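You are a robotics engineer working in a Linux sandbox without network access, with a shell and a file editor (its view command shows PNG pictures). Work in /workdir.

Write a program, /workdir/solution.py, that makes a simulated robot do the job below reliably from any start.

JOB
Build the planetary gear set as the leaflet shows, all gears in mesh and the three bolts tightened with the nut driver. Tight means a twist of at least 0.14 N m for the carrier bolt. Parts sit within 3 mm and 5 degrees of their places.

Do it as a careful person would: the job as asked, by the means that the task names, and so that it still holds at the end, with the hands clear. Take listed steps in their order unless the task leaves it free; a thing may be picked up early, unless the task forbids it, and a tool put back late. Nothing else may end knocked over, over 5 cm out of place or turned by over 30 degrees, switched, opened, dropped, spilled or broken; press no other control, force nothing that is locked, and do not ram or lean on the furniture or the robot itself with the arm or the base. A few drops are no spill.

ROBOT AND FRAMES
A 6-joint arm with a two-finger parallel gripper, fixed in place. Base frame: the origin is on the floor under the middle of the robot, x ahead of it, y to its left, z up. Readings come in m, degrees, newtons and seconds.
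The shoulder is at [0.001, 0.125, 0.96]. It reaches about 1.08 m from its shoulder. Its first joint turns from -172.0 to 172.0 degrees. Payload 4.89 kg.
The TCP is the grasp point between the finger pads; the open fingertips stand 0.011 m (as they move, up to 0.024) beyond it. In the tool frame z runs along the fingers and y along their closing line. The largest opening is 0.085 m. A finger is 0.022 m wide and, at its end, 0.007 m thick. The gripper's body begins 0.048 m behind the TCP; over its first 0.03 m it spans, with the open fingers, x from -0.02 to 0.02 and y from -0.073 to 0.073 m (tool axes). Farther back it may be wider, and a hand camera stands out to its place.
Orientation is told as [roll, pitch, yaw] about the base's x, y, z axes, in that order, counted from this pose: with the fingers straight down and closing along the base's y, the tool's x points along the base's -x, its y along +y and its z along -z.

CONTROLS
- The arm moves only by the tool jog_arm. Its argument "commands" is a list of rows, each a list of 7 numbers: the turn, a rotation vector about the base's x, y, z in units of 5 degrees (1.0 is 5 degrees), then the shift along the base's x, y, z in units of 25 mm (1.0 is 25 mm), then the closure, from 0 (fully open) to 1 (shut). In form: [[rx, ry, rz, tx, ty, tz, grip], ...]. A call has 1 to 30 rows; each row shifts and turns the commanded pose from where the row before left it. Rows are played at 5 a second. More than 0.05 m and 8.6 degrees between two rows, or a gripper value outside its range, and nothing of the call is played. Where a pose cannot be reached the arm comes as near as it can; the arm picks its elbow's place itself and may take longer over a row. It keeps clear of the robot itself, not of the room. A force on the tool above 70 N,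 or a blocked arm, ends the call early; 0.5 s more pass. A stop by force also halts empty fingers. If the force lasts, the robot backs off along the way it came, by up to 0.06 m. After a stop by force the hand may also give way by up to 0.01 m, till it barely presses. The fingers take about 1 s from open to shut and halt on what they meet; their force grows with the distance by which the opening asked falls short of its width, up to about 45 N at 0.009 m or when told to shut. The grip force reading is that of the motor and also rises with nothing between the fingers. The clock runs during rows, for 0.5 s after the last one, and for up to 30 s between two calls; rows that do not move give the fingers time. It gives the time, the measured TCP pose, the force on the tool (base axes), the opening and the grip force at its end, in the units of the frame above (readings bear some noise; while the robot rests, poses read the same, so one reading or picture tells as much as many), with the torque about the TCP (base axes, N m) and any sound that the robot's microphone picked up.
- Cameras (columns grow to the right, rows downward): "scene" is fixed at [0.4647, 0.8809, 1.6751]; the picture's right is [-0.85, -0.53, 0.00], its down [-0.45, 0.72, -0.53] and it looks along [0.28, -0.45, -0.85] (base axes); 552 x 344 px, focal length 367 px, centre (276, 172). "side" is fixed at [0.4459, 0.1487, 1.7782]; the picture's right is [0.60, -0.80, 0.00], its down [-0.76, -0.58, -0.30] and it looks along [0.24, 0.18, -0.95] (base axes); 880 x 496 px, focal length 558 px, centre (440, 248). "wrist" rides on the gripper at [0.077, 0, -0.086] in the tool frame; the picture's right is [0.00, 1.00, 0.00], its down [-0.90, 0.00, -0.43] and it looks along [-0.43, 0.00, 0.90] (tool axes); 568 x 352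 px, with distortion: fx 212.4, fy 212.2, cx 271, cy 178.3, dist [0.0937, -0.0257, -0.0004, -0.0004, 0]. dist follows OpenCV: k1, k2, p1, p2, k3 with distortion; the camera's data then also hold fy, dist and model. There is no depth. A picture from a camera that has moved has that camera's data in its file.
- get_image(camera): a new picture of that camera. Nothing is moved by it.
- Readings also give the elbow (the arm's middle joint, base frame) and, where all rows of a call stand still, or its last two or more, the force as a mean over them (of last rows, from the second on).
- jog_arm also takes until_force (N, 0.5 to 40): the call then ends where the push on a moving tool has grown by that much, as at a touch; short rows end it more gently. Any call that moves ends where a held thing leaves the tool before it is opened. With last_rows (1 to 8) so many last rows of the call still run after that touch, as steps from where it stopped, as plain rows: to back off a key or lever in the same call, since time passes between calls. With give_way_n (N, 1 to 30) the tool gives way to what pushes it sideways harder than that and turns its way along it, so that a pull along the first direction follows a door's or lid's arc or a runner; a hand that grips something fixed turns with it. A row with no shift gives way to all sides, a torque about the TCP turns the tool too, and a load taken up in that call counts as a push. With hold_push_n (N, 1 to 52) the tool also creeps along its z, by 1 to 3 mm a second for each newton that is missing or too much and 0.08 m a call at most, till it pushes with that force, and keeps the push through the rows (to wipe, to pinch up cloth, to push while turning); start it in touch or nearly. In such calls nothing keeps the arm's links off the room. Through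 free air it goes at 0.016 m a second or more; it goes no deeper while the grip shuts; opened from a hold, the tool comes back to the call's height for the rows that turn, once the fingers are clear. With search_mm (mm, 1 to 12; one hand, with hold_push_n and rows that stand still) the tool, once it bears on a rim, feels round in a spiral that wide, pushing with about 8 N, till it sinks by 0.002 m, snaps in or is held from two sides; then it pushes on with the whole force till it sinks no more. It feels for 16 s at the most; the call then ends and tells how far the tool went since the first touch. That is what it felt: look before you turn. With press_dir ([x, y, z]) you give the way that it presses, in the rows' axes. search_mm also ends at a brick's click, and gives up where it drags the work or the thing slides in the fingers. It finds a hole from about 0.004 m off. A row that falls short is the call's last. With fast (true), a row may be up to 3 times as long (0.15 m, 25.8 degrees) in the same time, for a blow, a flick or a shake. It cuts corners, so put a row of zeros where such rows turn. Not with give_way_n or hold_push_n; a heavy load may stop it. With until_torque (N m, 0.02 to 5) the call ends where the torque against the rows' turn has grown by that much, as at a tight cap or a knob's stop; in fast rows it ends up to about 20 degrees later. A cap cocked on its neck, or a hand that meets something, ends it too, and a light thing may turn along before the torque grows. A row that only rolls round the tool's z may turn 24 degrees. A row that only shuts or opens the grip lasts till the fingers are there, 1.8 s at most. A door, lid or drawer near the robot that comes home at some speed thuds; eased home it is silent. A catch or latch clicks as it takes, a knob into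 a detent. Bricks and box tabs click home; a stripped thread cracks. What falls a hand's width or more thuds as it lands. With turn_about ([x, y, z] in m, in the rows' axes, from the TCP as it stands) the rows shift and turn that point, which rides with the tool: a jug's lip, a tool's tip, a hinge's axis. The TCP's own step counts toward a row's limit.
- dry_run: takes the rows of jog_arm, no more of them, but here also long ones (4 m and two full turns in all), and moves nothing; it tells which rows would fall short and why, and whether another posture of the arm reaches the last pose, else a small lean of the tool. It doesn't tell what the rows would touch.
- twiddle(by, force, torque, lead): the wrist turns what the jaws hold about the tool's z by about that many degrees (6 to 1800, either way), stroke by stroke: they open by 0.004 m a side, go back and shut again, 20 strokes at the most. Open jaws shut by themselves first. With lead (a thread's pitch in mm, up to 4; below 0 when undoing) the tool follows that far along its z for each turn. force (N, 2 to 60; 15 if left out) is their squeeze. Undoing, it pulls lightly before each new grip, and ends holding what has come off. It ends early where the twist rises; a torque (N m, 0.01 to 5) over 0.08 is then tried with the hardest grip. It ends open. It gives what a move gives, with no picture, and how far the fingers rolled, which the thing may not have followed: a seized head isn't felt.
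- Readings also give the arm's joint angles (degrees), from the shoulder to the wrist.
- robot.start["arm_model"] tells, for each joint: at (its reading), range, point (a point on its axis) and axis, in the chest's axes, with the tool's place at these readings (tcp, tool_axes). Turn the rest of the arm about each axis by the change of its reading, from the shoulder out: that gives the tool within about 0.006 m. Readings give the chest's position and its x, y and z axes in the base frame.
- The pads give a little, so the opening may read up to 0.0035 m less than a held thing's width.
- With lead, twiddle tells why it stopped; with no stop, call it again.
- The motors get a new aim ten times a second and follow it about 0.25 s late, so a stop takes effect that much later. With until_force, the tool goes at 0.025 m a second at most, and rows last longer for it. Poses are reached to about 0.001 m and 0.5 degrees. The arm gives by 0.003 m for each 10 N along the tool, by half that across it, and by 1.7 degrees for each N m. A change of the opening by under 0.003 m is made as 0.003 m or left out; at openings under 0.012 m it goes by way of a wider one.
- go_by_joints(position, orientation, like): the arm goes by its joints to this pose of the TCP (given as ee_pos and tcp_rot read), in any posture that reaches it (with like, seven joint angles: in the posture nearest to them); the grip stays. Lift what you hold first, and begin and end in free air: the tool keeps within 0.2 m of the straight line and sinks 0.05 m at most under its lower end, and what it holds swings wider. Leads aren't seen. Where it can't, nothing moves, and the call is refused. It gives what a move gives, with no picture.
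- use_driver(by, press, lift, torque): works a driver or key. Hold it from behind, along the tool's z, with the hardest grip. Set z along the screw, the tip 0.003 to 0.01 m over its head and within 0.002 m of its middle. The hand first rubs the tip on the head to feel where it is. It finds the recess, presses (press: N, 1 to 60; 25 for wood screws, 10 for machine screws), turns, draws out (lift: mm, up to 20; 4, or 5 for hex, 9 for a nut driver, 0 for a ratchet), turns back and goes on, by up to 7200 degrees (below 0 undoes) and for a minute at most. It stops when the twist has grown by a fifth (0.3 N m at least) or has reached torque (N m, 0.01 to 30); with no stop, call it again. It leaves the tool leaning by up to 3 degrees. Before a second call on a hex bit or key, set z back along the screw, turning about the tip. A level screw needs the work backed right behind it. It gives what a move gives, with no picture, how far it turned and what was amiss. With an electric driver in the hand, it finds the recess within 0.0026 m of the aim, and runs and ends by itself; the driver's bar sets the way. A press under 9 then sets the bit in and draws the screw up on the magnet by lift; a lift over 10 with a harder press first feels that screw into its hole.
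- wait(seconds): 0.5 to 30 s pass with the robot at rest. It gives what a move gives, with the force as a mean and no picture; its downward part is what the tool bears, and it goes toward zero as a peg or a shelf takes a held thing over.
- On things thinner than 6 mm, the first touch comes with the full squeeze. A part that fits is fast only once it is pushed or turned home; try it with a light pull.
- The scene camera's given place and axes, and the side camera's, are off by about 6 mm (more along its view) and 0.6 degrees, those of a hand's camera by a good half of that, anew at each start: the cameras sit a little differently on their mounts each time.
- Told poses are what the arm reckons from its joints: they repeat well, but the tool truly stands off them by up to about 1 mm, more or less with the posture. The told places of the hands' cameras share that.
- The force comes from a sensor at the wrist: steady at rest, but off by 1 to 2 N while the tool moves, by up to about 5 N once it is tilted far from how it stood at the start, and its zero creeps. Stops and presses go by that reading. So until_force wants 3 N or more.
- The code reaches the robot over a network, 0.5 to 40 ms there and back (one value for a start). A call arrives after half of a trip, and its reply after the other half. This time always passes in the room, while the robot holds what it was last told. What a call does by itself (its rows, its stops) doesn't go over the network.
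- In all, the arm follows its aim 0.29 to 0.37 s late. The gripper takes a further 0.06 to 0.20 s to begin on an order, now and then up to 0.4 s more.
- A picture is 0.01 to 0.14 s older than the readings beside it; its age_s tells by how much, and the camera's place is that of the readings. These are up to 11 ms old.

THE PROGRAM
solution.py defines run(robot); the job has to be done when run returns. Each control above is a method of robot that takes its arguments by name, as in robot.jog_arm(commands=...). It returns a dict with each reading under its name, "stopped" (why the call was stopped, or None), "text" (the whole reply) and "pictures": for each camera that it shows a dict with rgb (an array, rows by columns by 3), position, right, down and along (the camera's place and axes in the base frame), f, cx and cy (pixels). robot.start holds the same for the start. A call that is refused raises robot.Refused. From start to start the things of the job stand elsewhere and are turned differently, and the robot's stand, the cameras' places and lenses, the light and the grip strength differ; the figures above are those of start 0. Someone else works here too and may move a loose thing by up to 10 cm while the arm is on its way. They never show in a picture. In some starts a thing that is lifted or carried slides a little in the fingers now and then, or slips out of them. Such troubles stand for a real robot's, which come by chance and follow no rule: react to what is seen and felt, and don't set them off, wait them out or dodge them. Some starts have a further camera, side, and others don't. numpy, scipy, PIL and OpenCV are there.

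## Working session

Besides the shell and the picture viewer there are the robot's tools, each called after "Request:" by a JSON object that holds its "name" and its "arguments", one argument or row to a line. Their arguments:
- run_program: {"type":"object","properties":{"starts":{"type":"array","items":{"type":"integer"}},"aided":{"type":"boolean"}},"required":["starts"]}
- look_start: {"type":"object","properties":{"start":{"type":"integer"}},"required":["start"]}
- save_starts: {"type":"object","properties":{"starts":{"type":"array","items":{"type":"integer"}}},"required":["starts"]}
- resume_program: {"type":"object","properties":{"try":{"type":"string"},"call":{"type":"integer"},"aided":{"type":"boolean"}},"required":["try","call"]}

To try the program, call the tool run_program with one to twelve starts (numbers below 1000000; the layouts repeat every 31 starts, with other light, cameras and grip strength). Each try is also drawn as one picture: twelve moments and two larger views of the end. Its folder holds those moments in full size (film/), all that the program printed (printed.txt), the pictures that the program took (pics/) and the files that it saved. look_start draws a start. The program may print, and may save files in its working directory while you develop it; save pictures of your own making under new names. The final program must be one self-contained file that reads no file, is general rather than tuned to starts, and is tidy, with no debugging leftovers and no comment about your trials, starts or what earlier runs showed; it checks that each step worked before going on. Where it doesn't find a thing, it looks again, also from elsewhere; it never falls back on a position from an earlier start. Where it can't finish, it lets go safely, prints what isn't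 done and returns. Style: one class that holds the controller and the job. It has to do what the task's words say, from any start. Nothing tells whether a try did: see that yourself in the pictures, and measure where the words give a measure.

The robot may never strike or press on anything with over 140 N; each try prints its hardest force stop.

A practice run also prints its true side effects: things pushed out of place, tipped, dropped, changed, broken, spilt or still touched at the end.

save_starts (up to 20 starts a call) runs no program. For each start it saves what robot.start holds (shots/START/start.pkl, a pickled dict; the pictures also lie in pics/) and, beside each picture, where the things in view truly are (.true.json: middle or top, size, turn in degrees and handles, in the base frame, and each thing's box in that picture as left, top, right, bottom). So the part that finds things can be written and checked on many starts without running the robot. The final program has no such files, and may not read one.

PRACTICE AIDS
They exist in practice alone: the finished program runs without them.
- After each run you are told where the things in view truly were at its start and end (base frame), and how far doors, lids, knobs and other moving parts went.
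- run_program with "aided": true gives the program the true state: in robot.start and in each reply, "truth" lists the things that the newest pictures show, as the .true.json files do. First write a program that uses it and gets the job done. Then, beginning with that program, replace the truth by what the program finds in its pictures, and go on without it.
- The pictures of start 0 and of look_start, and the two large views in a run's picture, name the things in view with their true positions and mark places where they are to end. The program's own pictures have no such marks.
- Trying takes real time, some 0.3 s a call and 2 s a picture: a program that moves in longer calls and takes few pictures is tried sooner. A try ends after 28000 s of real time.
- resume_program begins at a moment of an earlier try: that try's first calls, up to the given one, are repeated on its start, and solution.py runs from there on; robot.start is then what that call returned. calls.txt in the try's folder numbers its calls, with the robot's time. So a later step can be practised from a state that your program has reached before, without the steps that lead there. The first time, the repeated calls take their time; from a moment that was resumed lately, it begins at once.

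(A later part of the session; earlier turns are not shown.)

```bash
cd /workdir; sed -n 420,660p src/g_builder.py; cat src/f_grasps.py
```

```text
        self.held.grip = grip

    def views_over(self, hand, thing):
        """Two views from over a hand pose, in which a thing and the held part are measured."""
        views = [self.look_from(self.beside(hand)), self.look_from(hand)]
        self.check_grip(views)
        views = [self.past_load(view) for view in views]
        self.measure(thing, views)
        return views

    def planet_phase(self, views):
        """The mean angle by which the fitted planets' teeth stand off the carrier's axes."""
        carrier = self.the(CARRIER)
        phases = [tooth_phase(views, compose(carrier.pose, frame(pin + GEAR_SEAT * UP)), PLANET.teeth) for pin in PINS]
        teeth = PLANET.teeth.count
        return bearing(sum(clarity * heading(teeth * phase) for phase, clarity in phases)) / teeth

    def bring(self, pose):
        """Moves the held part to a pose, as exactly as the arm's steps allow."""
        goal = hand_holding(self.held.grip, pose)
        goal[3] = self.aim[3] + wrap(goal[3] - self.aim[3])
        for _ in range(3):
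            self.move(goal)
            if level_gap(pose.origin, compose(hand_frame(self.hand), self.held.grip).origin) < 0.65:
                break

    def insert(self, seat, depth):
        """Lowers the held part into a seat that it meets at a depth above it, feeling round if it lands on a rim."""
        kind = self.held.kind
        height = hand_holding(self.held.grip, seat)[2]
        enough = 2 if kind in (PLATE, BOLT) else max(depth - 8, depth / 2)
        tries = [(shift, 0) for shift in np.vstack([ORIGIN, circle(1.0, count=4), circle(1.8, count=6)])]
        if abs(self.held.grip.axes[2, 2]) < 0.95:
            tries = [(shift, 0) for shift in corners((0,), (0, 1.3, -1.3), (0, 1.7, -1.7, 3.4, -3.4, 5.1, -5.1))[:, ::-1]]
        elif kind in (SUN, RING):
            tries[5:5] = [(ORIGIN, share * 360 / kind.teeth.count) for share in (0.2, -0.2, 0.4, -0.4)]
        for shift, turn in tries:
            self.bring(frame(seat.origin + (depth + 3) * UP + turned(self.aim[3]) @ shift, turned(turn) @ seat.axes))
            left = self.lower(height - 1.5, 8) - 1.5
            if 2 < left < depth - 5:
                left = self.lower(height - 1.5, 15) - 1.5
            if left < enough:
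                return
            self.move(np.array([*self.aim[:2], height + depth + 3, *self.aim[3:]]))
        raise RuntimeError(f"the {kind.name} doesn't go into its seat")

    def bring_to_seat(self, kind, seat, depth):
        """Takes a part and lets it go in a seat, which is given in the carrier's frame."""
        self.take(kind)
        if kind is RING:
            self.check_grip([self.look()])
        carrier = self.the(CARRIER)
        period = kind.period or (360 / kind.teeth.count if kind.teeth else 5)
        goal = self.way_to_seat(carrier, frame(seat.origin + kind.drop * UP, seat.axes), np.arange(0, 360, period))
        hover = hand_holding(self.held.grip, compose(carrier.pose, goal))
        self.seat_in_doubt = True
        views = self.views_over(shifted(hover, max(depth + 12, 35) * UP), carrier)
        if kind in (SUN, RING):
            ratio = PLANET.teeth.count / kind.teeth.count * (1 if kind is RING else -1)
            goal = self.way_to_seat(carrier, goal, ratio * self.planet_phase(views) + period * np.arange(-1, 2))
        self.insert(compose(carrier.pose, goal), depth - kind.drop)
        if kind is BOLT:
            self.start_thread()
        else:
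            self.let_go(4 if kind is RING else 6)
        self.rise(45)

    def start_thread(self):
        """Gives the held bolt its first turn with the fingers, which end open."""
        self.held = None
        self.read(self.robot.twiddle(by=360, lead=THREAD_PITCH))
        self.aim, self.closure = self.hand.copy(), 1 - self.opening / FULL_OPENING

    def sits(self, kind, seat, view):
        """Whether a view shows a part of a kind in a seat."""
        carrier = self.the(CARRIER)
        shape = assembly_shape(self.fitted) + placed(kind.shape, seat, 0)
        carrier.pose = refine([view], shape, carrier.pose, (2, 2, 0, 0, 0, 2))
        shape = [changed(piece, weight=0) for piece in carrier.shape] + placed(kind.shape, seat)
        pose = refine(suited([view], kind), shape, carrier.pose, (2, 2, 0, 0, 0, 0))
        teeth_show = not kind.teeth or tooth_phase([view], compose(pose, seat), kind.teeth)[1] > 0.07
        outline_shows = score_of(suited([view], kind), shape, pose) > (0.28 if kind is BOLT else 0.39)
        return teeth_show and outline_shows and level_gap(pose.origin, carrier.pose.origin) < 2.2

    def seen_in_seat(self, kind, seat):
        """Whether a part is seen in its seat from where the hand is, or else from another side."""
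        others = [unwound(shifted(self.aim + turn * YAW, 10 * UP)) for turn in (90, -90)]
        views = itertools.chain([self.look()], map(self.look_from, filter(reachable, others)))
        return any(self.sits(kind, seat, view) for view in views)

    def fit(self, kind, seat, depth):
        """Fits a part into a seat, unless an earlier try has left one there."""
        if self.seat_in_doubt:
            over = to_world(self.the(CARRIER).pose, seat.origin + (kind.height + 50) * UP)
            self.travel(np.array([*over, bearing(over - SHOULDER), 0.0, 0.0]))
        if not (self.seat_in_doubt and self.seen_in_seat(kind, seat)):
            self.bring_to_seat(kind, seat, depth)
            if not self.seen_in_seat(kind, seat):
                raise RuntimeError(f"the {kind.name} doesn't sit in its seat")
        self.seat_in_doubt, carrier = False, self.the(CARRIER)
        self.fitted.append(Record(kind=kind, seat=seat, carrier_spin=spin_of(carrier.pose)))
        carrier.shape = assembly_shape(self.fitted)

    # ------------------------------------------------------------ tightening

    def tighten(self, post):
        """Runs a started bolt down with the nut driver, stroke by stroke, and draws it tight."""
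        if not self.held:
            self.take(DRIVER)
        carrier, seat = self.the(CARRIER), frame(post + SOCKET_SEAT * UP)
        goal = compose(carrier.pose, self.way_to_seat(carrier, seat, np.arange(0, 360, 30)))
        self.views_over(shifted(hand_holding(self.held.grip, goal), 45 * UP), carrier)
        shifts = itertools.cycle(np.vstack([circle(1.3, count=6), ORIGIN, circle(2.6, count=8), ORIGIN]))
        shift, lowest = ORIGIN, np.inf
        for _ in range(26):
            reach = self.held.grip.origin[2]
            if reach > fingertip(self.held.width) + DRIVER.grip[2] + 8:
                raise RuntimeError("the nut driver has slid in the fingers")
            home = to_world(carrier.pose, seat.origin) + shift + reach * UP
            if self.stroke(home):
                self.rise(25)
                bolt = next(part for part in self.fitted if part.kind is BOLT and level_gap(part.seat.origin, post) < 1)
                bolt.seat = frame(post + TIGHT_TIP * UP)
                carrier.shape = assembly_shape(self.fitted)
                return
            level = self.hand[2] - home[2]
            if level > SOCKET_DEPTH - 3:
                shift, lowest = shift if level < lowest - 0.3 else next(shifts), min(lowest, level)
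            self.check_grip([self.look()])
        raise RuntimeError("a bolt doesn't come tight")

    def stroke(self, home):
        """Lifts the driver, winds the wrist back and turns the bolt; tells whether that has made it tight.

        home is the place of the hand when the socket sits on the tight bolt.
        """
        height = min(self.hand[2] + SOCKET_DEPTH + 3, home[2] + SOCKET_DEPTH + THREAD_LENGTH + 3)
        self.move(np.array([*home[:2], height, self.aim[3], 0, 0]))
        wound = arm_at(self.aim).swing + 162
        self.follow([self.aim + turn * YAW for turn in np.linspace(0, wound - self.aim[3], 17)[1:]])
        rest = self.reply["moment"][2]
        if self.play([self.aim - turn * YAW for turn in range(10, 301, 10)], hold_push_n=DRIVER_PUSH, until_torque=0.1):
            self.aim[2] = self.hand[2] - GIVE_PER_NEWTON * DRIVER_PUSH
            return False
        self.lower(self.hand[2] - SOCKET_DEPTH, 6)
        for _ in range(int(min(170 - arm_at(self.aim).twist, 36) / 3)):
            self.play([self.aim - 3 * YAW] * 3)
            if self.reply["moment"][2] - rest > FINAL_TWIST:
                self.move(self.aim + 3 * YAW)
                return True
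        return False

    def put_driver_back(self):
        if not self.held and lean_of(self.the(DRIVER).pose) > 45:
            self.take(DRIVER)
        if self.held:
            self.stand_driver()

    # ------------------------------------------------------------ the job

    def steps(self):
        """The leaflet's steps, each with what it achieves."""
        def fitting(kind, places, height, depth, spin=0.0):
            for place in places:
                seat = frame(place + height * UP, turned(spin))
                yield f"fit a {kind.name}", functools.partial(self.fit, kind, seat, depth)

        yield "find the parts", lambda: self.calibrate(self.survey())
        yield from fitting(WASHER, [ORIGIN], CARRIER_FLOOR, 15)
        yield from fitting(WASHER, PINS, CARRIER_FLOOR, 25)
        yield from fitting(NEEDLE, PINS, GEAR_SEAT, 23)
        yield from fitting(PLANET, PINS, GEAR_SEAT, 23)
        yield from fitting(SUN, [ORIGIN], GEAR_SEAT, 18)
        yield from fitting(RING, [ORIGIN], CARRIER_FLOOR, 20, 3.75)
        yield from fitting(PLATE, [ORIGIN], POST_TOP, 37)
        yield from fitting(BOLT, POSTS, TIGHT_TIP + THREAD_LENGTH, 10)
        for post in POSTS:
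            yield "tighten a bolt", functools.partial(self.tighten, post)
        yield "put the nut driver back", self.put_driver_back
        yield from fitting(THRUST, [ORIGIN], POST_TOP + PLATE.height, 17)

    def back_off(self):
        """Takes the hand straight up, as far as it goes, to where it is clear of all parts."""
        self.aim = self.hand.copy()
        self.play(self.line(self.aim, shifted(self.aim, max(self.bench + 170 - self.aim[2], 0) * UP), 15))

    def recover(self):
        """Draws the hand back, puts down what it still holds and looks over the bench anew."""
        self.back_off()
        if self.held:
            with contextlib.suppress(RuntimeError):
                self.put_down()
            self.back_off()
        self.survey()
        if self.held:
            self.put_down()

    def attempt(self, step):
        """Does a step, trying anew after a trouble; gives the last trouble if it can't be done."""
        trouble = None
        for _ in range(6):
            try:
                if trouble:
                    self.recover()
                step()
                return None
            except (RuntimeError, ValueError, self.robot.Refused) as error:
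                trouble = error
        return trouble

    def withdraw(self):
        """Lets go safely of whatever is held and takes the hand clear."""
        if self.held and self.attempt(lambda: self.held and self.put_down()) and self.held:
            self.lower(self.landing(self.aim)[2] - 2, 4)
            self.let_go(12)
        self.back_off()

    def build(self):
        steps = list(self.steps())
        while steps:
            trouble = self.attempt(steps[0][1])
            if trouble:
                print(f"Stopped because {trouble}. Not done: {'; '.join(name for name, _ in steps)}.")
                break
            steps.pop(0)
        else:
            print("The gear set is built and its bolts are tight.")
        self.withdraw()


def run(robot):
    GearSetBuilder(robot).build()

# ---------------------------------------------------------------- ways to take a part

FIT, RAISE, MOVE = "fit", "raise", "move"


def grasp_of(thing, purpose, cost, point, drop, yaw, pitch, width=None):
    """A way to take a thing: to fit it, to raise it upright or only to move it to a better place."""
    width = width or thing.kind.grip[0]
    hand = pinching(point, drop, width, yaw, pitch)
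    cost += 0.02 * abs(wrap(yaw - bearing(point - SHOULDER))) + 0.5 * (pitch < 0)
    return Record(purpose=purpose, cost=cost, point=point, hand=hand, width=width)


def upright_grasps(thing, floor):
    kind, spin = thing.kind, spin_of(thing.pose)
    _, contact, tips = kind.grip
    point = to_world(thing.pose, contact * UP)
    drop = min(contact - tips, point[2] - floor - 0.3)
    for yaw in spin + np.arange(0, 360, 15 if kind is RING else 12):
        if kind is RING:
            yield from (grasp_of(thing, purpose, cost, point + RING_WALL * heading(yaw + turn), drop, yaw, pitch)
                        for turn in (90, -90) for purpose, cost, pitch in ((FIT, 0, 0), (MOVE, 200, 20), (MOVE, 200, -20)))
            continue
        for pitch in (0, 8, -8, 16, -16, 25, -25, 33, -33, 40, -40, 46):
            direct = abs(pitch) < (20 if kind is WASHER else 1)
            yield grasp_of(thing, FIT if direct else MOVE, abs(pitch) + 200 * (not direct), point,
                           drop if direct else min(drop + 2, point[2] - floor - 1, contact - 6.5 * (kind is PLATE)), yaw, pitch)


def inverted_grasps(thing, floor):
    point = to_world(thing.pose, 21 * UP)
    for yaw, pitch in itertools.product(np.arange(0, 360, 12), (0, 15, -15, 30, -30, 42)):
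        yield grasp_of(thing, MOVE, 200 + abs(pitch), point, point[2] - floor - 1, yaw, pitch)


def side_grasps(thing, floor):
    kind, ends = thing.kind, [thing.pose]
    if kind is NEEDLE:
        ends.append(compose(thing.pose, frame(kind.height * UP, turned(pitch=180))))
    for pose in ends:
        yaw = bearing(pose.axes[:, 2])
        depth = min(to_world(pose, kind.side_grip * UP)[2] - floor - 1, kind.radius - 1, 10)
        ways = [(RAISE, 160 - pitch, 0, pitch) for pitch in (60, 53, 46)]
        ways += [(MOVE, 200 + abs(pitch) + abs(wrap(turn, 180)), turn, pitch)
                 for turn in (0, 15, -15, 30, -30, 180, 165, 195, 150, 210) for pitch in (0, 15, -15, 28, -28, 38, -38, 45)]
        for (purpose, cost, turn, pitch), drop in itertools.product(ways, (depth, depth - 2)):
            behind, ahead = pad_chord(drop, pitch)
            point = to_world(pose, (kind.side_grip + (ahead - behind) / 2 - 0.2 * abs(wrap(turn, 180))) * UP)
            grasp = grasp_of(thing, purpose, cost + 3 * (depth - drop), point, drop, yaw + turn, pitch)
            yield changed(grasp, pose=pose)
        crosswise = (90, 100, 80, -90, -100, -80) if kind.height < 30 else ()
        for turn, pitch in itertools.product(crosswise, (0, 15, -15, 28, -28, 38, -38, 45)):
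            yield grasp_of(thing, MOVE, 250 + abs(pitch) + 2 * abs(abs(turn) - 90), middle_of(thing), depth,
                           yaw + turn, pitch, kind.height)


def best_grasp(thing, floor, relief):
    """The cheapest way to take a thing that keeps clear of all else, or None."""
    lean = lean_of(thing.pose)
    ways = upright_grasps if lean < 45 else side_grasps if lean < 135 else inverted_grasps
    best = None
    for grasp in sorted(ways(thing, floor), key=lambda grasp: grasp.cost):
        if best and grasp.cost >= best.cost:
            break
        for play, penalty in ((12, 0), (6, 8)):
            margin = margin_at(relief, grasp.hand, grasp.width + play)
            cost = grasp.cost + penalty + {2: 12, 4: 5, 8: 1, 14: 0}.get(margin, np.inf)
            if cost < (best.cost if best else np.inf):
                best = Record(**{"pose": thing.pose, **vars(grasp), "cost": cost, "opening": grasp.width + play})
    return best
```

```bash
cd /workdir; cat src/c_vision.py src/d_survey.py
```

```text
# ---------------------------------------------------------------- pictures

def project(view, points):
    """Pixel positions of points of the base frame."""
    local = (points - view.eye) @ view.axes.T
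    depth = np.maximum(local[..., 2], 1.0)
    x, y = local[..., 0] / depth, local[..., 1] / depth
    k1, k2, p1, p2, k3 = view.dist
    r2 = np.minimum(x * x + y * y, 3.0)
    gain = 1 + r2 * (k1 + r2 * (k2 + r2 * k3))
    u = x * gain + 2 * p1 * x * y + p2 * (r2 + 2 * x * x)
    v = y * gain + 2 * p2 * x * y + p1 * (r2 + 2 * y * y)
    return np.stack([view.cx + view.fx * u, view.cy + view.fy * v], axis=-1)


def sample(image, pixels, outside=0.0):
    """Interpolated values of an image at pixel positions."""
    where = [pixels[..., 1], pixels[..., 0]]
    if image.ndim == 2:
        return ndimage.map_coordinates(image, where, order=1, cval=outside)
    return np.stack([sample(image[..., k], pixels, outside) for k in range(image.shape[2])], axis=-1)


def mounted(view, mount):
    """A view whose camera stands at its told place, corrected by the mount's shift and turn."""
    return changed(view, eye=view.told.origin + mount[:3] @ view.told.axes,
                   axes=Rotation.from_rotvec(mount[3:], degrees=True).as_matrix() @ view.told.axes)


def edges_of(image):
    """An image with its grain and a field whose complex values hold twice the angle of its edges."""
    slope = (cv2.Sobel(image, cv2.CV_32F, 1, 0) + 1j * cv2.Sobel(image, cv2.CV_32F, 0, 1)) / 8
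    power = (np.abs(slope) ** 2).sum(axis=2)
    grain = float(np.sqrt(np.median(power))) + 0.3
    field = (slope ** 2).sum(axis=2) / (power + (2.5 * grain) ** 2)
    return dict(image=image, grain=grain, edges=field.astype(np.complex64))


def make_view(picture, mount):
    """A picture with its camera, its colour ratios against the green bench and its edges."""
    left, _, right = np.linalg.svd([picture["right"], picture["down"], picture["along"]])
    image = cv2.GaussianBlur(picture["rgb"].astype(np.float32), (0, 0), 0.7)
    logs = np.log(image + 8)
    red, blue, light = logs[..., 0] - logs[..., 1], logs[..., 2] - logs[..., 1], logs.mean(axis=2)
    green = (red < -0.08) & (blue < 0) & (red + blue < -0.25)
    red, blue = (ratio - (np.median(ratio[green]) if green.any() else -0.25) for ratio in (red, blue))
    view = Record(
        told=frame(1000 * np.asarray(picture["position"]), left @ right),
        fx=picture["f"], fy=picture.get("fy", picture["f"]), cx=picture["cx"], cy=picture["cy"],
        dist=picture.get("dist", np.zeros(5)), red=red, blue=blue, light=light,
        clear=np.pad(np.ones((len(red) - 4, len(red[0]) - 4), np.float32), 2),
        hues=edges_of(np.dstack([25 * light, 100 * red, 60 * blue])), **edges_of(image))
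    return mounted(view, mount)


def suited(views, kind):
    """The views with the edges that show a kind best: brass shows by its hue, and shadows have none."""
    return [changed(view, **view.hues) for view in views] if kind.colour == "brass" else views


def hidden(view, solids):
    """A copy of a view in which the outlines of these convex point sets count as unseen."""
    clear = view.clear.copy()
    for points in solids:
        hull = cv2.convexHull(np.clip(project(view, points), -4000, 4000).round().astype(np.int32))
        cv2.fillConvexPoly(clear, hull, 0.0)
        cv2.polylines(clear, [hull], True, 0.0, 2)
    return changed(view, clear=clear)


def covered(points, eye, shape):
    """Which points the round pieces of a shape hide from an eye, all in the shape's frame."""
    hides = np.zeros(len(points), bool)
    rays = eye - points
    climbs = np.where(np.abs(rays[:, 2]) < 1e-6, 1e-6, rays[:, 2])
    for piece in shape:
        if piece.bottom is None or piece.radius is None:
            continue
        ends = (np.array([[piece.bottom + 0.3], [piece.top - 0.3]]) - points[:, 2]) / climbs
        enter, leave = np.clip(np.sort(ends, axis=0), 0, 1)
        starts, runs = (points - piece.middle)[:, :2], rays[:, :2]
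        closest = np.clip(-(starts * runs).sum(axis=1) / ((runs ** 2).sum(axis=1) + 1e-9), enter, leave)
        near, first, last = (np.linalg.norm(starts + share[:, None] * runs, axis=1) for share in (closest, enter, leave))
        hides |= (leave > enter) & (near < piece.radius - 0.4) & (np.maximum(first, last) > piece.inner + 0.4)
    return hides


def outline(shape, pose, view):
    """The visible edges of a shape: points in its own frame, their pixels and their outward directions."""
    eye = (view.eye - pose.origin) @ pose.axes
    rows = []
    for piece in (piece for piece in shape if piece.weight > 0):
        walled = piece.bottom is not None and piece.radius is not None
        for z, facing in ((piece.top, 1), (piece.bottom, -1))[:1 + walled]:
            points = piece.rim + z * UP
            face_seen = facing * (eye[2] - z) > 0
            wall_seen = ((eye - points) * piece.normals).sum(axis=1) > 0
            weights = np.where(wall_seen != face_seen, 1.0, 0.5 * face_seen) if walled else np.full(len(points), face_seen)
            rows.append((points, np.cross(UP, piece.normals), piece.normals,
                         np.full(len(points), piece.dark), weights * piece.weight))
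        if walled:
            heights = np.arange(piece.bottom + 0.5, piece.top, 0.8)[:, None] * UP
            for side in np.outer([1, -1], unit(np.cross(UP, eye - piece.middle))):
                count = len(heights)
                rows.append((piece.middle + piece.radius * side + heights, np.tile(UP, (count, 1)),
                             np.tile(side, (count, 1)), np.zeros(count, bool), np.full(count, piece.weight)))
    columns = [np.concatenate(column) for column in zip(*rows)]
    keep = (columns[-1] > 0) & ~covered(columns[0], eye, shape)
    points, tangents, normals, dark, weights = (column[keep] for column in columns)
    pixels, ahead, outward = project(view, to_world(pose, [points, points + 0.1 * tangents, points + 0.1 * normals]))
    across = unit(ahead - pixels)[:, ::-1] * [1, -1]
    across *= np.where((across * (outward - pixels)).sum(axis=1) < 0, -1, 1)[:, None]
    return Record(points=points, pixels=pixels, across=across, dark=dark, weights=weights)


def agreement(view, pixels, across, weights):
    """Mean agreement, from -1 to 1, of the picture's edges with model edges at these pixels."""
    height, width = view.clear.shape
    columns = np.clip(pixels[..., 0].round().astype(int), 0, width - 1)
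    rows = np.clip(pixels[..., 1].round().astype(int), 0, height - 1)
    seen = view.clear[rows, columns] * weights
    match = (view.edges[rows, columns] * (across[:, 0] - 1j * across[:, 1]) ** 2).real
    return (match * seen).sum(axis=-1) / np.maximum(seen.sum(axis=-1), 0.35 * weights.sum() + 1e-9)


def search(views, shape, guesses, radius, step=1.0):
    """The best of these poses, each shifted level by up to radius."""
    ticks = np.arange(-int(radius / step), int(radius / step) + 1) * step
    shifts = corners(ticks, ticks, (0,))
    shifts = shifts[np.linalg.norm(shifts, axis=1) <= radius]
    scores = np.zeros((len(guesses), len(shifts)))
    for (row, pose), view in itertools.product(enumerate(guesses), views):
        edges = outline(shape, pose, view)
        pixels = project(view, to_world(pose, edges.points) + shifts[:, None])
        scores[row] += agreement(view, pixels, edges.across, edges.weights)
    row, column = np.unravel_index(scores.argmax(), scores.shape)
    return frame(guesses[row].origin + shifts[column], guesses[row].axes)


def nearest_edges(view, edges, reach):
    """For each model point, the place of the picture's edge across it, and a weight."""
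    ticks = np.arange(-reach - 1, reach + 1.01, 0.25)
    lines = edges.pixels[:, None] + ticks[:, None] * edges.across[:, None]
    profile = sample(view.image, lines)
    steps, ticks = profile[:, 6:] - profile[:, :-6], ticks[3:-3]
    strength = np.linalg.norm(steps, axis=2) * (~edges.dark[:, None] | (steps.sum(axis=2) > 0))
    peaks = (strength[:, 1:-1] >= strength[:, :-2]) & (strength[:, 1:-1] > strength[:, 2:])
    merit = peaks * strength[:, 1:-1] * np.exp(-0.5 * (ticks[1:-1] / (0.6 * reach)) ** 2)
    rows, best = np.arange(len(merit)), merit.argmax(axis=1) + 1
    before, peak, after = (strength[rows, best + k] for k in (-1, 0, 1))
    offsets = ticks[best] + 0.125 * (before - after) / np.minimum(before - 2 * peak + after, -1e-6)
    usable = (merit.max(axis=1) > 0) & (sample(view.clear, lines).min(axis=1) > 0.99)
    weights = usable * edges.weights * np.clip(peak / (6 * view.grain) - 0.3, 0, 1)
    return edges.pixels + (usable * offsets)[:, None] * edges.across, weights


def score_of(views, shape, pose):
    outlines = [outline(shape, pose, view) for view in views]
    return float(np.mean([agreement(view, edges.pixels, edges.across, edges.weights)
                          for view, edges in zip(views, outlines)]))


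def refine(views, shape, pose, slack, pivot=None):
    """Fits a shape to the edges in some views.

    slack says how far the pose may be off: along x, y, z and about x, y, z.
    """
    def posed(change):
        return nudged(pose, change * slack, pivot)

    def misses(change):
        moved = posed(change)
        return np.concatenate([((project(view, to_world(moved, edges.points)) - places) * edges.across).sum(axis=1)
                               for view, edges, (places, _) in zip(views, outlines, matches)])

    change = np.zeros(6)
    for reach in (2.5, 2.0, 1.5, 1.5):
        outlines = [outline(shape, posed(change), view) for view in views]
        matches = [nearest_edges(view, edges, reach) for view, edges in zip(views, outlines)]
        trust = np.concatenate([weights for _, weights in matches])
        errors = misses(change)
        slopes = np.stack([(misses(change + 0.01 * row) - errors) / 0.01 for row in np.eye(6)], axis=1)
        step = np.zeros(6)
        for _ in range(4):
            weighted = slopes.T * trust / (1 + ((errors + slopes @ step) / (0.25 * reach)) ** 2)
            step = -np.linalg.solve(weighted @ slopes + np.eye(6), weighted @ errors + change)
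        change += step
    return posed(change)


def fit_mount(views, poses, marks):
    """The camera's true mount and a part's pose, from the poses at which it appears in several views."""
    pixels = [project(view, to_world(pose, marks)) for view, pose in zip(views, poses)]
    level = frame(poses[0].origin, turned(spin_of(poses[0])))
    slack = np.array([8, 8, 8, 0.05, 0.05, 5, 4, 4, 5, 0.4, 0.4, 0.4])

    def misses(change):
        points = to_world(nudged(level, (change * slack)[:6]), marks)
        errors = [project(mounted(view, (change * slack)[6:]), points) - seen for view, seen in zip(views, pixels)]
        return np.concatenate([np.ravel(errors) / 0.5, change])

    change = optimize.least_squares(misses, np.zeros(12), loss="soft_l1").x * slack
    return change[6:], nudged(level, change[:6])


def tooth_phase(views, pose, teeth):
    """The angle of a gear's teeth about its axis, in its own frame, and how clearly they show."""
    angles = np.arange(720) * 0.5
    span = len(angles) // teeth.count
    total, seen = 0j, 1.0
    for view, radius in itertools.product(views, teeth.radii):
        pixels = project(view, to_world(pose, circle(radius, teeth.z, len(angles))))
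        clear = ndimage.minimum_filter1d(sample(view.clear, pixels) > 0.99, span, mode="wrap")
        values = sample(view.light, pixels) + 1.5 * sample(view.red, pixels)
        values -= ndimage.uniform_filter1d(values, span, mode="wrap")
        total += (clear * values * np.exp(1j * np.radians(teeth.count * angles))).sum()
        seen += clear.sum()
    return np.degrees(np.angle(total)) / teeth.count, abs(total) / seen

# ---------------------------------------------------------------- the bench from above

def chart_of(low, high, cell):
    """A grid of square cells over a part of the level plane."""
    xs, ys = (np.arange(low[k], high[k], cell, dtype=np.float32) for k in (0, 1))
    points = np.stack([*np.meshgrid(xs, ys), np.zeros((len(ys), len(xs)), np.float32)], axis=-1)
    return Record(low=np.array(low[:2], float), cell=cell, points=points, size=points.shape[:2])


def cells_of(chart, points):
    """The column and row of the cells in which these points lie."""
    cells = ((np.asarray(points)[..., :2] - chart.low) / chart.cell).round().astype(np.int32)
    return np.clip(cells, 0, np.array(chart.size[::-1], np.int32) - 1)


def look_up(chart, values, points):
    cells = cells_of(chart, points)
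    return values[cells[..., 1], cells[..., 0]]


def area_of(chart, points):
    """The cells within the convex outline of some points."""
    cells = ((points[:, :2] - chart.low) / chart.cell).round().astype(np.int32)
    return cv2.fillConvexPoly(np.zeros(chart.size, np.uint8), cv2.convexHull(cells), 1) > 0


def footprint(chart, thing):
    return area_of(chart, np.vstack(bodies(thing.shape, thing.pose)))


def depth_within(chart, area):
    """The distance of each cell of an area from its border."""
    return chart.cell * cv2.distanceTransform(area.astype(np.uint8), cv2.DIST_L2, 5)


def largest_patch(area):
    labels, count = ndimage.label(area)
    if count == 0:
        return area
    return labels == 1 + np.bincount(labels.ravel())[1:].argmax()


def colours_at(views, chart, height):
    """For each view, the colour ratios and the light of a level plane, and the cells that it sees well."""
    points = chart.points + np.float32(height * UP)
    for view in views:
        pixels = project(view, points).astype(np.float32)
        layers = cv2.remap(np.dstack([view.red, view.blue, view.light, view.clear]), pixels, None, cv2.INTER_LINEAR)
        seen = (layers[..., 3] > 0.99) & (level_gap(points, view.eye) < 1.4 * (view.eye[2] - height))
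        yield layers[..., 0], layers[..., 1], layers[..., 2], seen


def bare_bench(views, chart, height):
    """The cells in which any view sees the bench top itself."""
    bare = np.zeros(chart.size, bool)
    for red, blue, _, seen in colours_at(views, chart, height):
        bare |= seen & (np.hypot(red, blue) < 0.11)
    return largest_patch(depth_within(chart, bare) > 1.5 * chart.cell)


def colour_maps(views, chart, height):
    """Maps, from 0 to 1, of how much each cell shows the colours that the things have at their heights."""
    tests = dict(steel=lambda red, blue, light: np.minimum(np.hypot(red, blue) / 0.25, (0.55 - red) / 0.15),
                 wood=lambda red, blue, light: (red - 0.35) / 0.15,
                 brass=lambda red, blue, light: (-blue - 0.355 * red) / 0.25,
                 bronze=lambda red, blue, light: (red - 0.62) / 0.15,
                 dark=lambda red, blue, light: -light / 0.8,
                 blue=lambda red, blue, light: (blue - red - 0.4) / 0.3)
    layers = {}
    for lift, names in ((8, ("steel", "wood")), (12, ("brass", "bronze", "dark")), (20, ("brass", "dark", "blue")), (85, ("blue",))):
        sums, count = np.zeros((len(names), *chart.size), np.float32), np.full(chart.size, 0.01, np.float32)
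        for red, blue, light, seen in colours_at(views, chart, height + lift):
            bench = seen & (np.hypot(red, blue) < 0.11)
            light = light - (np.median(light[bench]) if bench.any() else 0)
            sums += [seen * np.clip(tests[name](red, blue, light), 0, 1) for name in names]
            count += seen
        layers.update({(name, lift): layer for name, layer in zip(names, sums / count)})
    return dict(steel=layers["steel", 8], wood=layers["wood", 8], bronze=layers["bronze", 12], dark=layers["dark", 12],
                brass=np.maximum(layers["brass", 12], 0.6 * layers["steel", 8]),
                brass_on_wood=np.maximum(layers["brass", 20], layers["dark", 20]),
                blue=np.maximum(layers["blue", 20], layers["blue", 85]))


def likely_spots(chart, colour, band, count):
    """The places where a colour fills a band of radii and not what lies round that band."""
    ticks = np.arange(-int((band[1] + 10) / chart.cell), int((band[1] + 10) / chart.cell) + 1) * chart.cell
    radii = np.hypot(*np.meshgrid(ticks, ticks))
    inside = (radii >= band[0]) & (radii <= band[1])
    around = (radii >= band[0] - 20) & (radii <= band[1] + 10) & (np.abs(radii - np.clip(radii, *band)) > 4)
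    response = cv2.filter2D(colour, -1, (inside / inside.sum() - around / around.sum()).astype(np.float32))
    spots = []
    while len(spots) < count and response.max() > 0.06:
        spots.append(chart.points[np.unravel_index(response.argmax(), chart.size)].astype(float))
        response[level_gap(chart.points, spots[-1]) < band[1] + 8] = 0
    return spots


def best_views(views, point, count=4):
    """Those of the views that show a point from nearest by."""
    showing = [view for view in views if sample(view.clear, project(view, point + circle(12, count=6))).min() > 0.99]
    return sorted(showing, key=lambda view: np.linalg.norm(view.eye - point))[:count]


def recognise(views, kind, shape, guesses, radius):
    """The thing of a kind that fits the views best near some guessed poses."""
    views = suited(views, kind)
    pose = search(views, shape, guesses, radius, max(1.25, radius / 12))
    lean = 8 if 45 < lean_of(pose) < 135 else 0
    pose = refine(views, shape, pose, (3, 3, 1.5, lean, lean, 8 if kind.period or lean else 0))
    return Record(kind=kind, shape=shape, pose=pose, score=score_of(views, shape, pose), checked=False)


def settled(views, thing, floor):
    """A thing that is fitted anew as resting on a floor, unless it lies on its side and is seen to be propped up."""
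    views, lying = suited(views, thing.kind), 45 < lean_of(thing.pose) < 135
    points = np.vstack(bodies(thing.kind.shape, thing.pose))
    foot = points[points[:, 2].argmin()] if lean_of(thing.pose) > 45 else thing.pose.origin
    ray = foot - views[-1].eye
    shift = ray * (floor - foot[2]) / ray[2]
    lean = 3 * (lying and thing.kind is BOLT)
    slack = (2, 2, 0, lean, lean, 2 * bool(thing.kind.period or lying))
    pose = refine(views, thing.shape, frame(thing.pose.origin + shift, thing.pose.axes), slack, foot + shift)
    score = score_of(views, thing.shape, pose)
    return thing if lying and score < thing.score - 0.12 else changed(thing, pose=pose, score=score)


def floor_at(spot, bench, things):
    """The height of the level surface on which a small thing at this spot rests."""
    for thing in things:
        local = relative(thing.pose, frame(spot)).origin
        if thing.kind is BLOCK and level_gap(RACK_HOLES, local).min() < 7:
            return bench + RACK_TOP - SHANK_LENGTH
        if thing.kind is BLOCK and abs(local[0]) < 105 and abs(local[1]) < 55:
            return bench + (PEG_TOP if level_gap(PEGS, local).min() < 11 else BLOCK_TOP)
        if thing.kind is CARRIER and level_gap(local, ORIGIN) < CARRIER.radius:
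            return bench + CARRIER_FLOOR
    return bench


def find_block(views, chart, wood, bench):
    patch = largest_patch(wood > 0.5)
    if patch.sum() * chart.cell ** 2 < 8000:
        return []
    middle, size, angle = cv2.minAreaRect(chart.points[patch][:, :2].astype(np.float32))
    spot = np.array([*middle, bench])
    guesses = [frame(spot, turned(angle + 90 * (size[0] < size[1]) + turn)) for turn in (0, 180)]
    return [recognise(best_views(views, spot), BLOCK, BLOCK.shape, guesses, 8)]


def spots_for(kind, chart, maps, things, bare, count):
    """The places at which it is worth looking for a kind, given the larger things."""
    standing = [thing.pose.origin * [1, 1, 0] for thing in things if thing.kind is DRIVER and lean_of(thing.pose) < 45]
    if kind is STAND and standing:
        return standing
    if kind.colour != "brass":
        return likely_spots(chart, maps[kind.colour], kind.band, count + 4)
    known = np.any([bare, *(footprint(chart, thing) for thing in things)], axis=0)
    enclosed = depth_within(chart, depth_within(chart, ~known) < 25) > 29
    spots = likely_spots(chart, maps["brass"] * enclosed, kind.band, count + 3)
    for block in (thing for thing in things if thing.kind is BLOCK):
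        spots += likely_spots(chart, maps["brass_on_wood"] * footprint(chart, block), kind.band, 3)
    return spots


def candidates_at(views, kind, spot, fitted):
    """What a thing of a kind would be like at a spot: one candidate, or none if no view shows the spot."""
    views = best_views(views, spot + kind.height / 2 * UP)
    shape, guesses = kind.shape, resting_poses(kind, spot)
    if kind is CARRIER and fitted:
        shape = assembly_shape(fitted)
        guesses = [frame(spot, turned(fitted[-1].carrier_spin + turn)) for turn in range(-60, 60, 6)]
    return [recognise(views, kind, shape, guesses, 11 if kind.leans else 8)] if views else []


def find_things(views, chart, bench, bare, known, fitted, held):
    """The things on the bench, other than the fitted and held parts; known ones are also sought where they were."""
    def missing(kind):
        return kind.count - sum(part.kind is kind for part in (*things, *fitted, *held))

    maps = colour_maps(views, chart, bench)
    things = find_block(views, chart, maps["wood"], bench)
    for group in ((CARRIER, RING, PLATE), (DRIVER,), (STAND,), (SUN, PLANET, THRUST), (WASHER,), (NEEDLE, BOLT)):
        count, candidates = sum(map(missing, group)), []
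        if group[0] is WASHER:
            tall = [points for thing in things if thing.kind in (SUN, DRIVER) for points in bodies(thing.shape, thing.pose)]
            views = [hidden(view, tall) for view in views]
        for kind in filter(missing, group):
            for spot in spots_for(kind, chart, maps, things, bare, count):
                candidates += candidates_at(views, kind, spot + floor_at(spot, bench, things) * UP, fitted)
            for thing in (thing for thing in known if thing.kind is kind):
                showing = best_views(views, middle_of(thing))
                candidates += [recognise(showing, kind, thing.shape, [thing.pose], 4)] if showing else []
        for thing in sorted(candidates, key=lambda thing: -thing.score):
            spare = 2 * (thing.kind.colour == "brass")
            least = 0.15 if thing.kind in (CARRIER, STAND) else 0.22
            if thing.score > least and missing(thing.kind) + spare > 0 and not any(overlap(thing, other) for other in things):
                things.append(thing)
                gaps = level_gap(chart.points, middle_of(thing))
                for colour in maps.values():
                    colour[(gaps < thing.kind.radius + 5) & (gaps > thing.kind.band[0] - 8)] = 0
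    return things


def overlap(thing, other):
    """Whether two things would take up the same room."""
    gap = level_gap(middle_of(thing), middle_of(other))
    if other.kind is BLOCK:
        return thing.kind.radius > 20 and gap < BLOCK.radius
    if thing.kind is STAND and other.kind is DRIVER or other.kind is RING and gap + thing.kind.radius < RING.band[0]:
        return False
    return gap < 0.85 * (thing.kind.radius + other.kind.radius) + 12 * (thing.score < 0.3)
```

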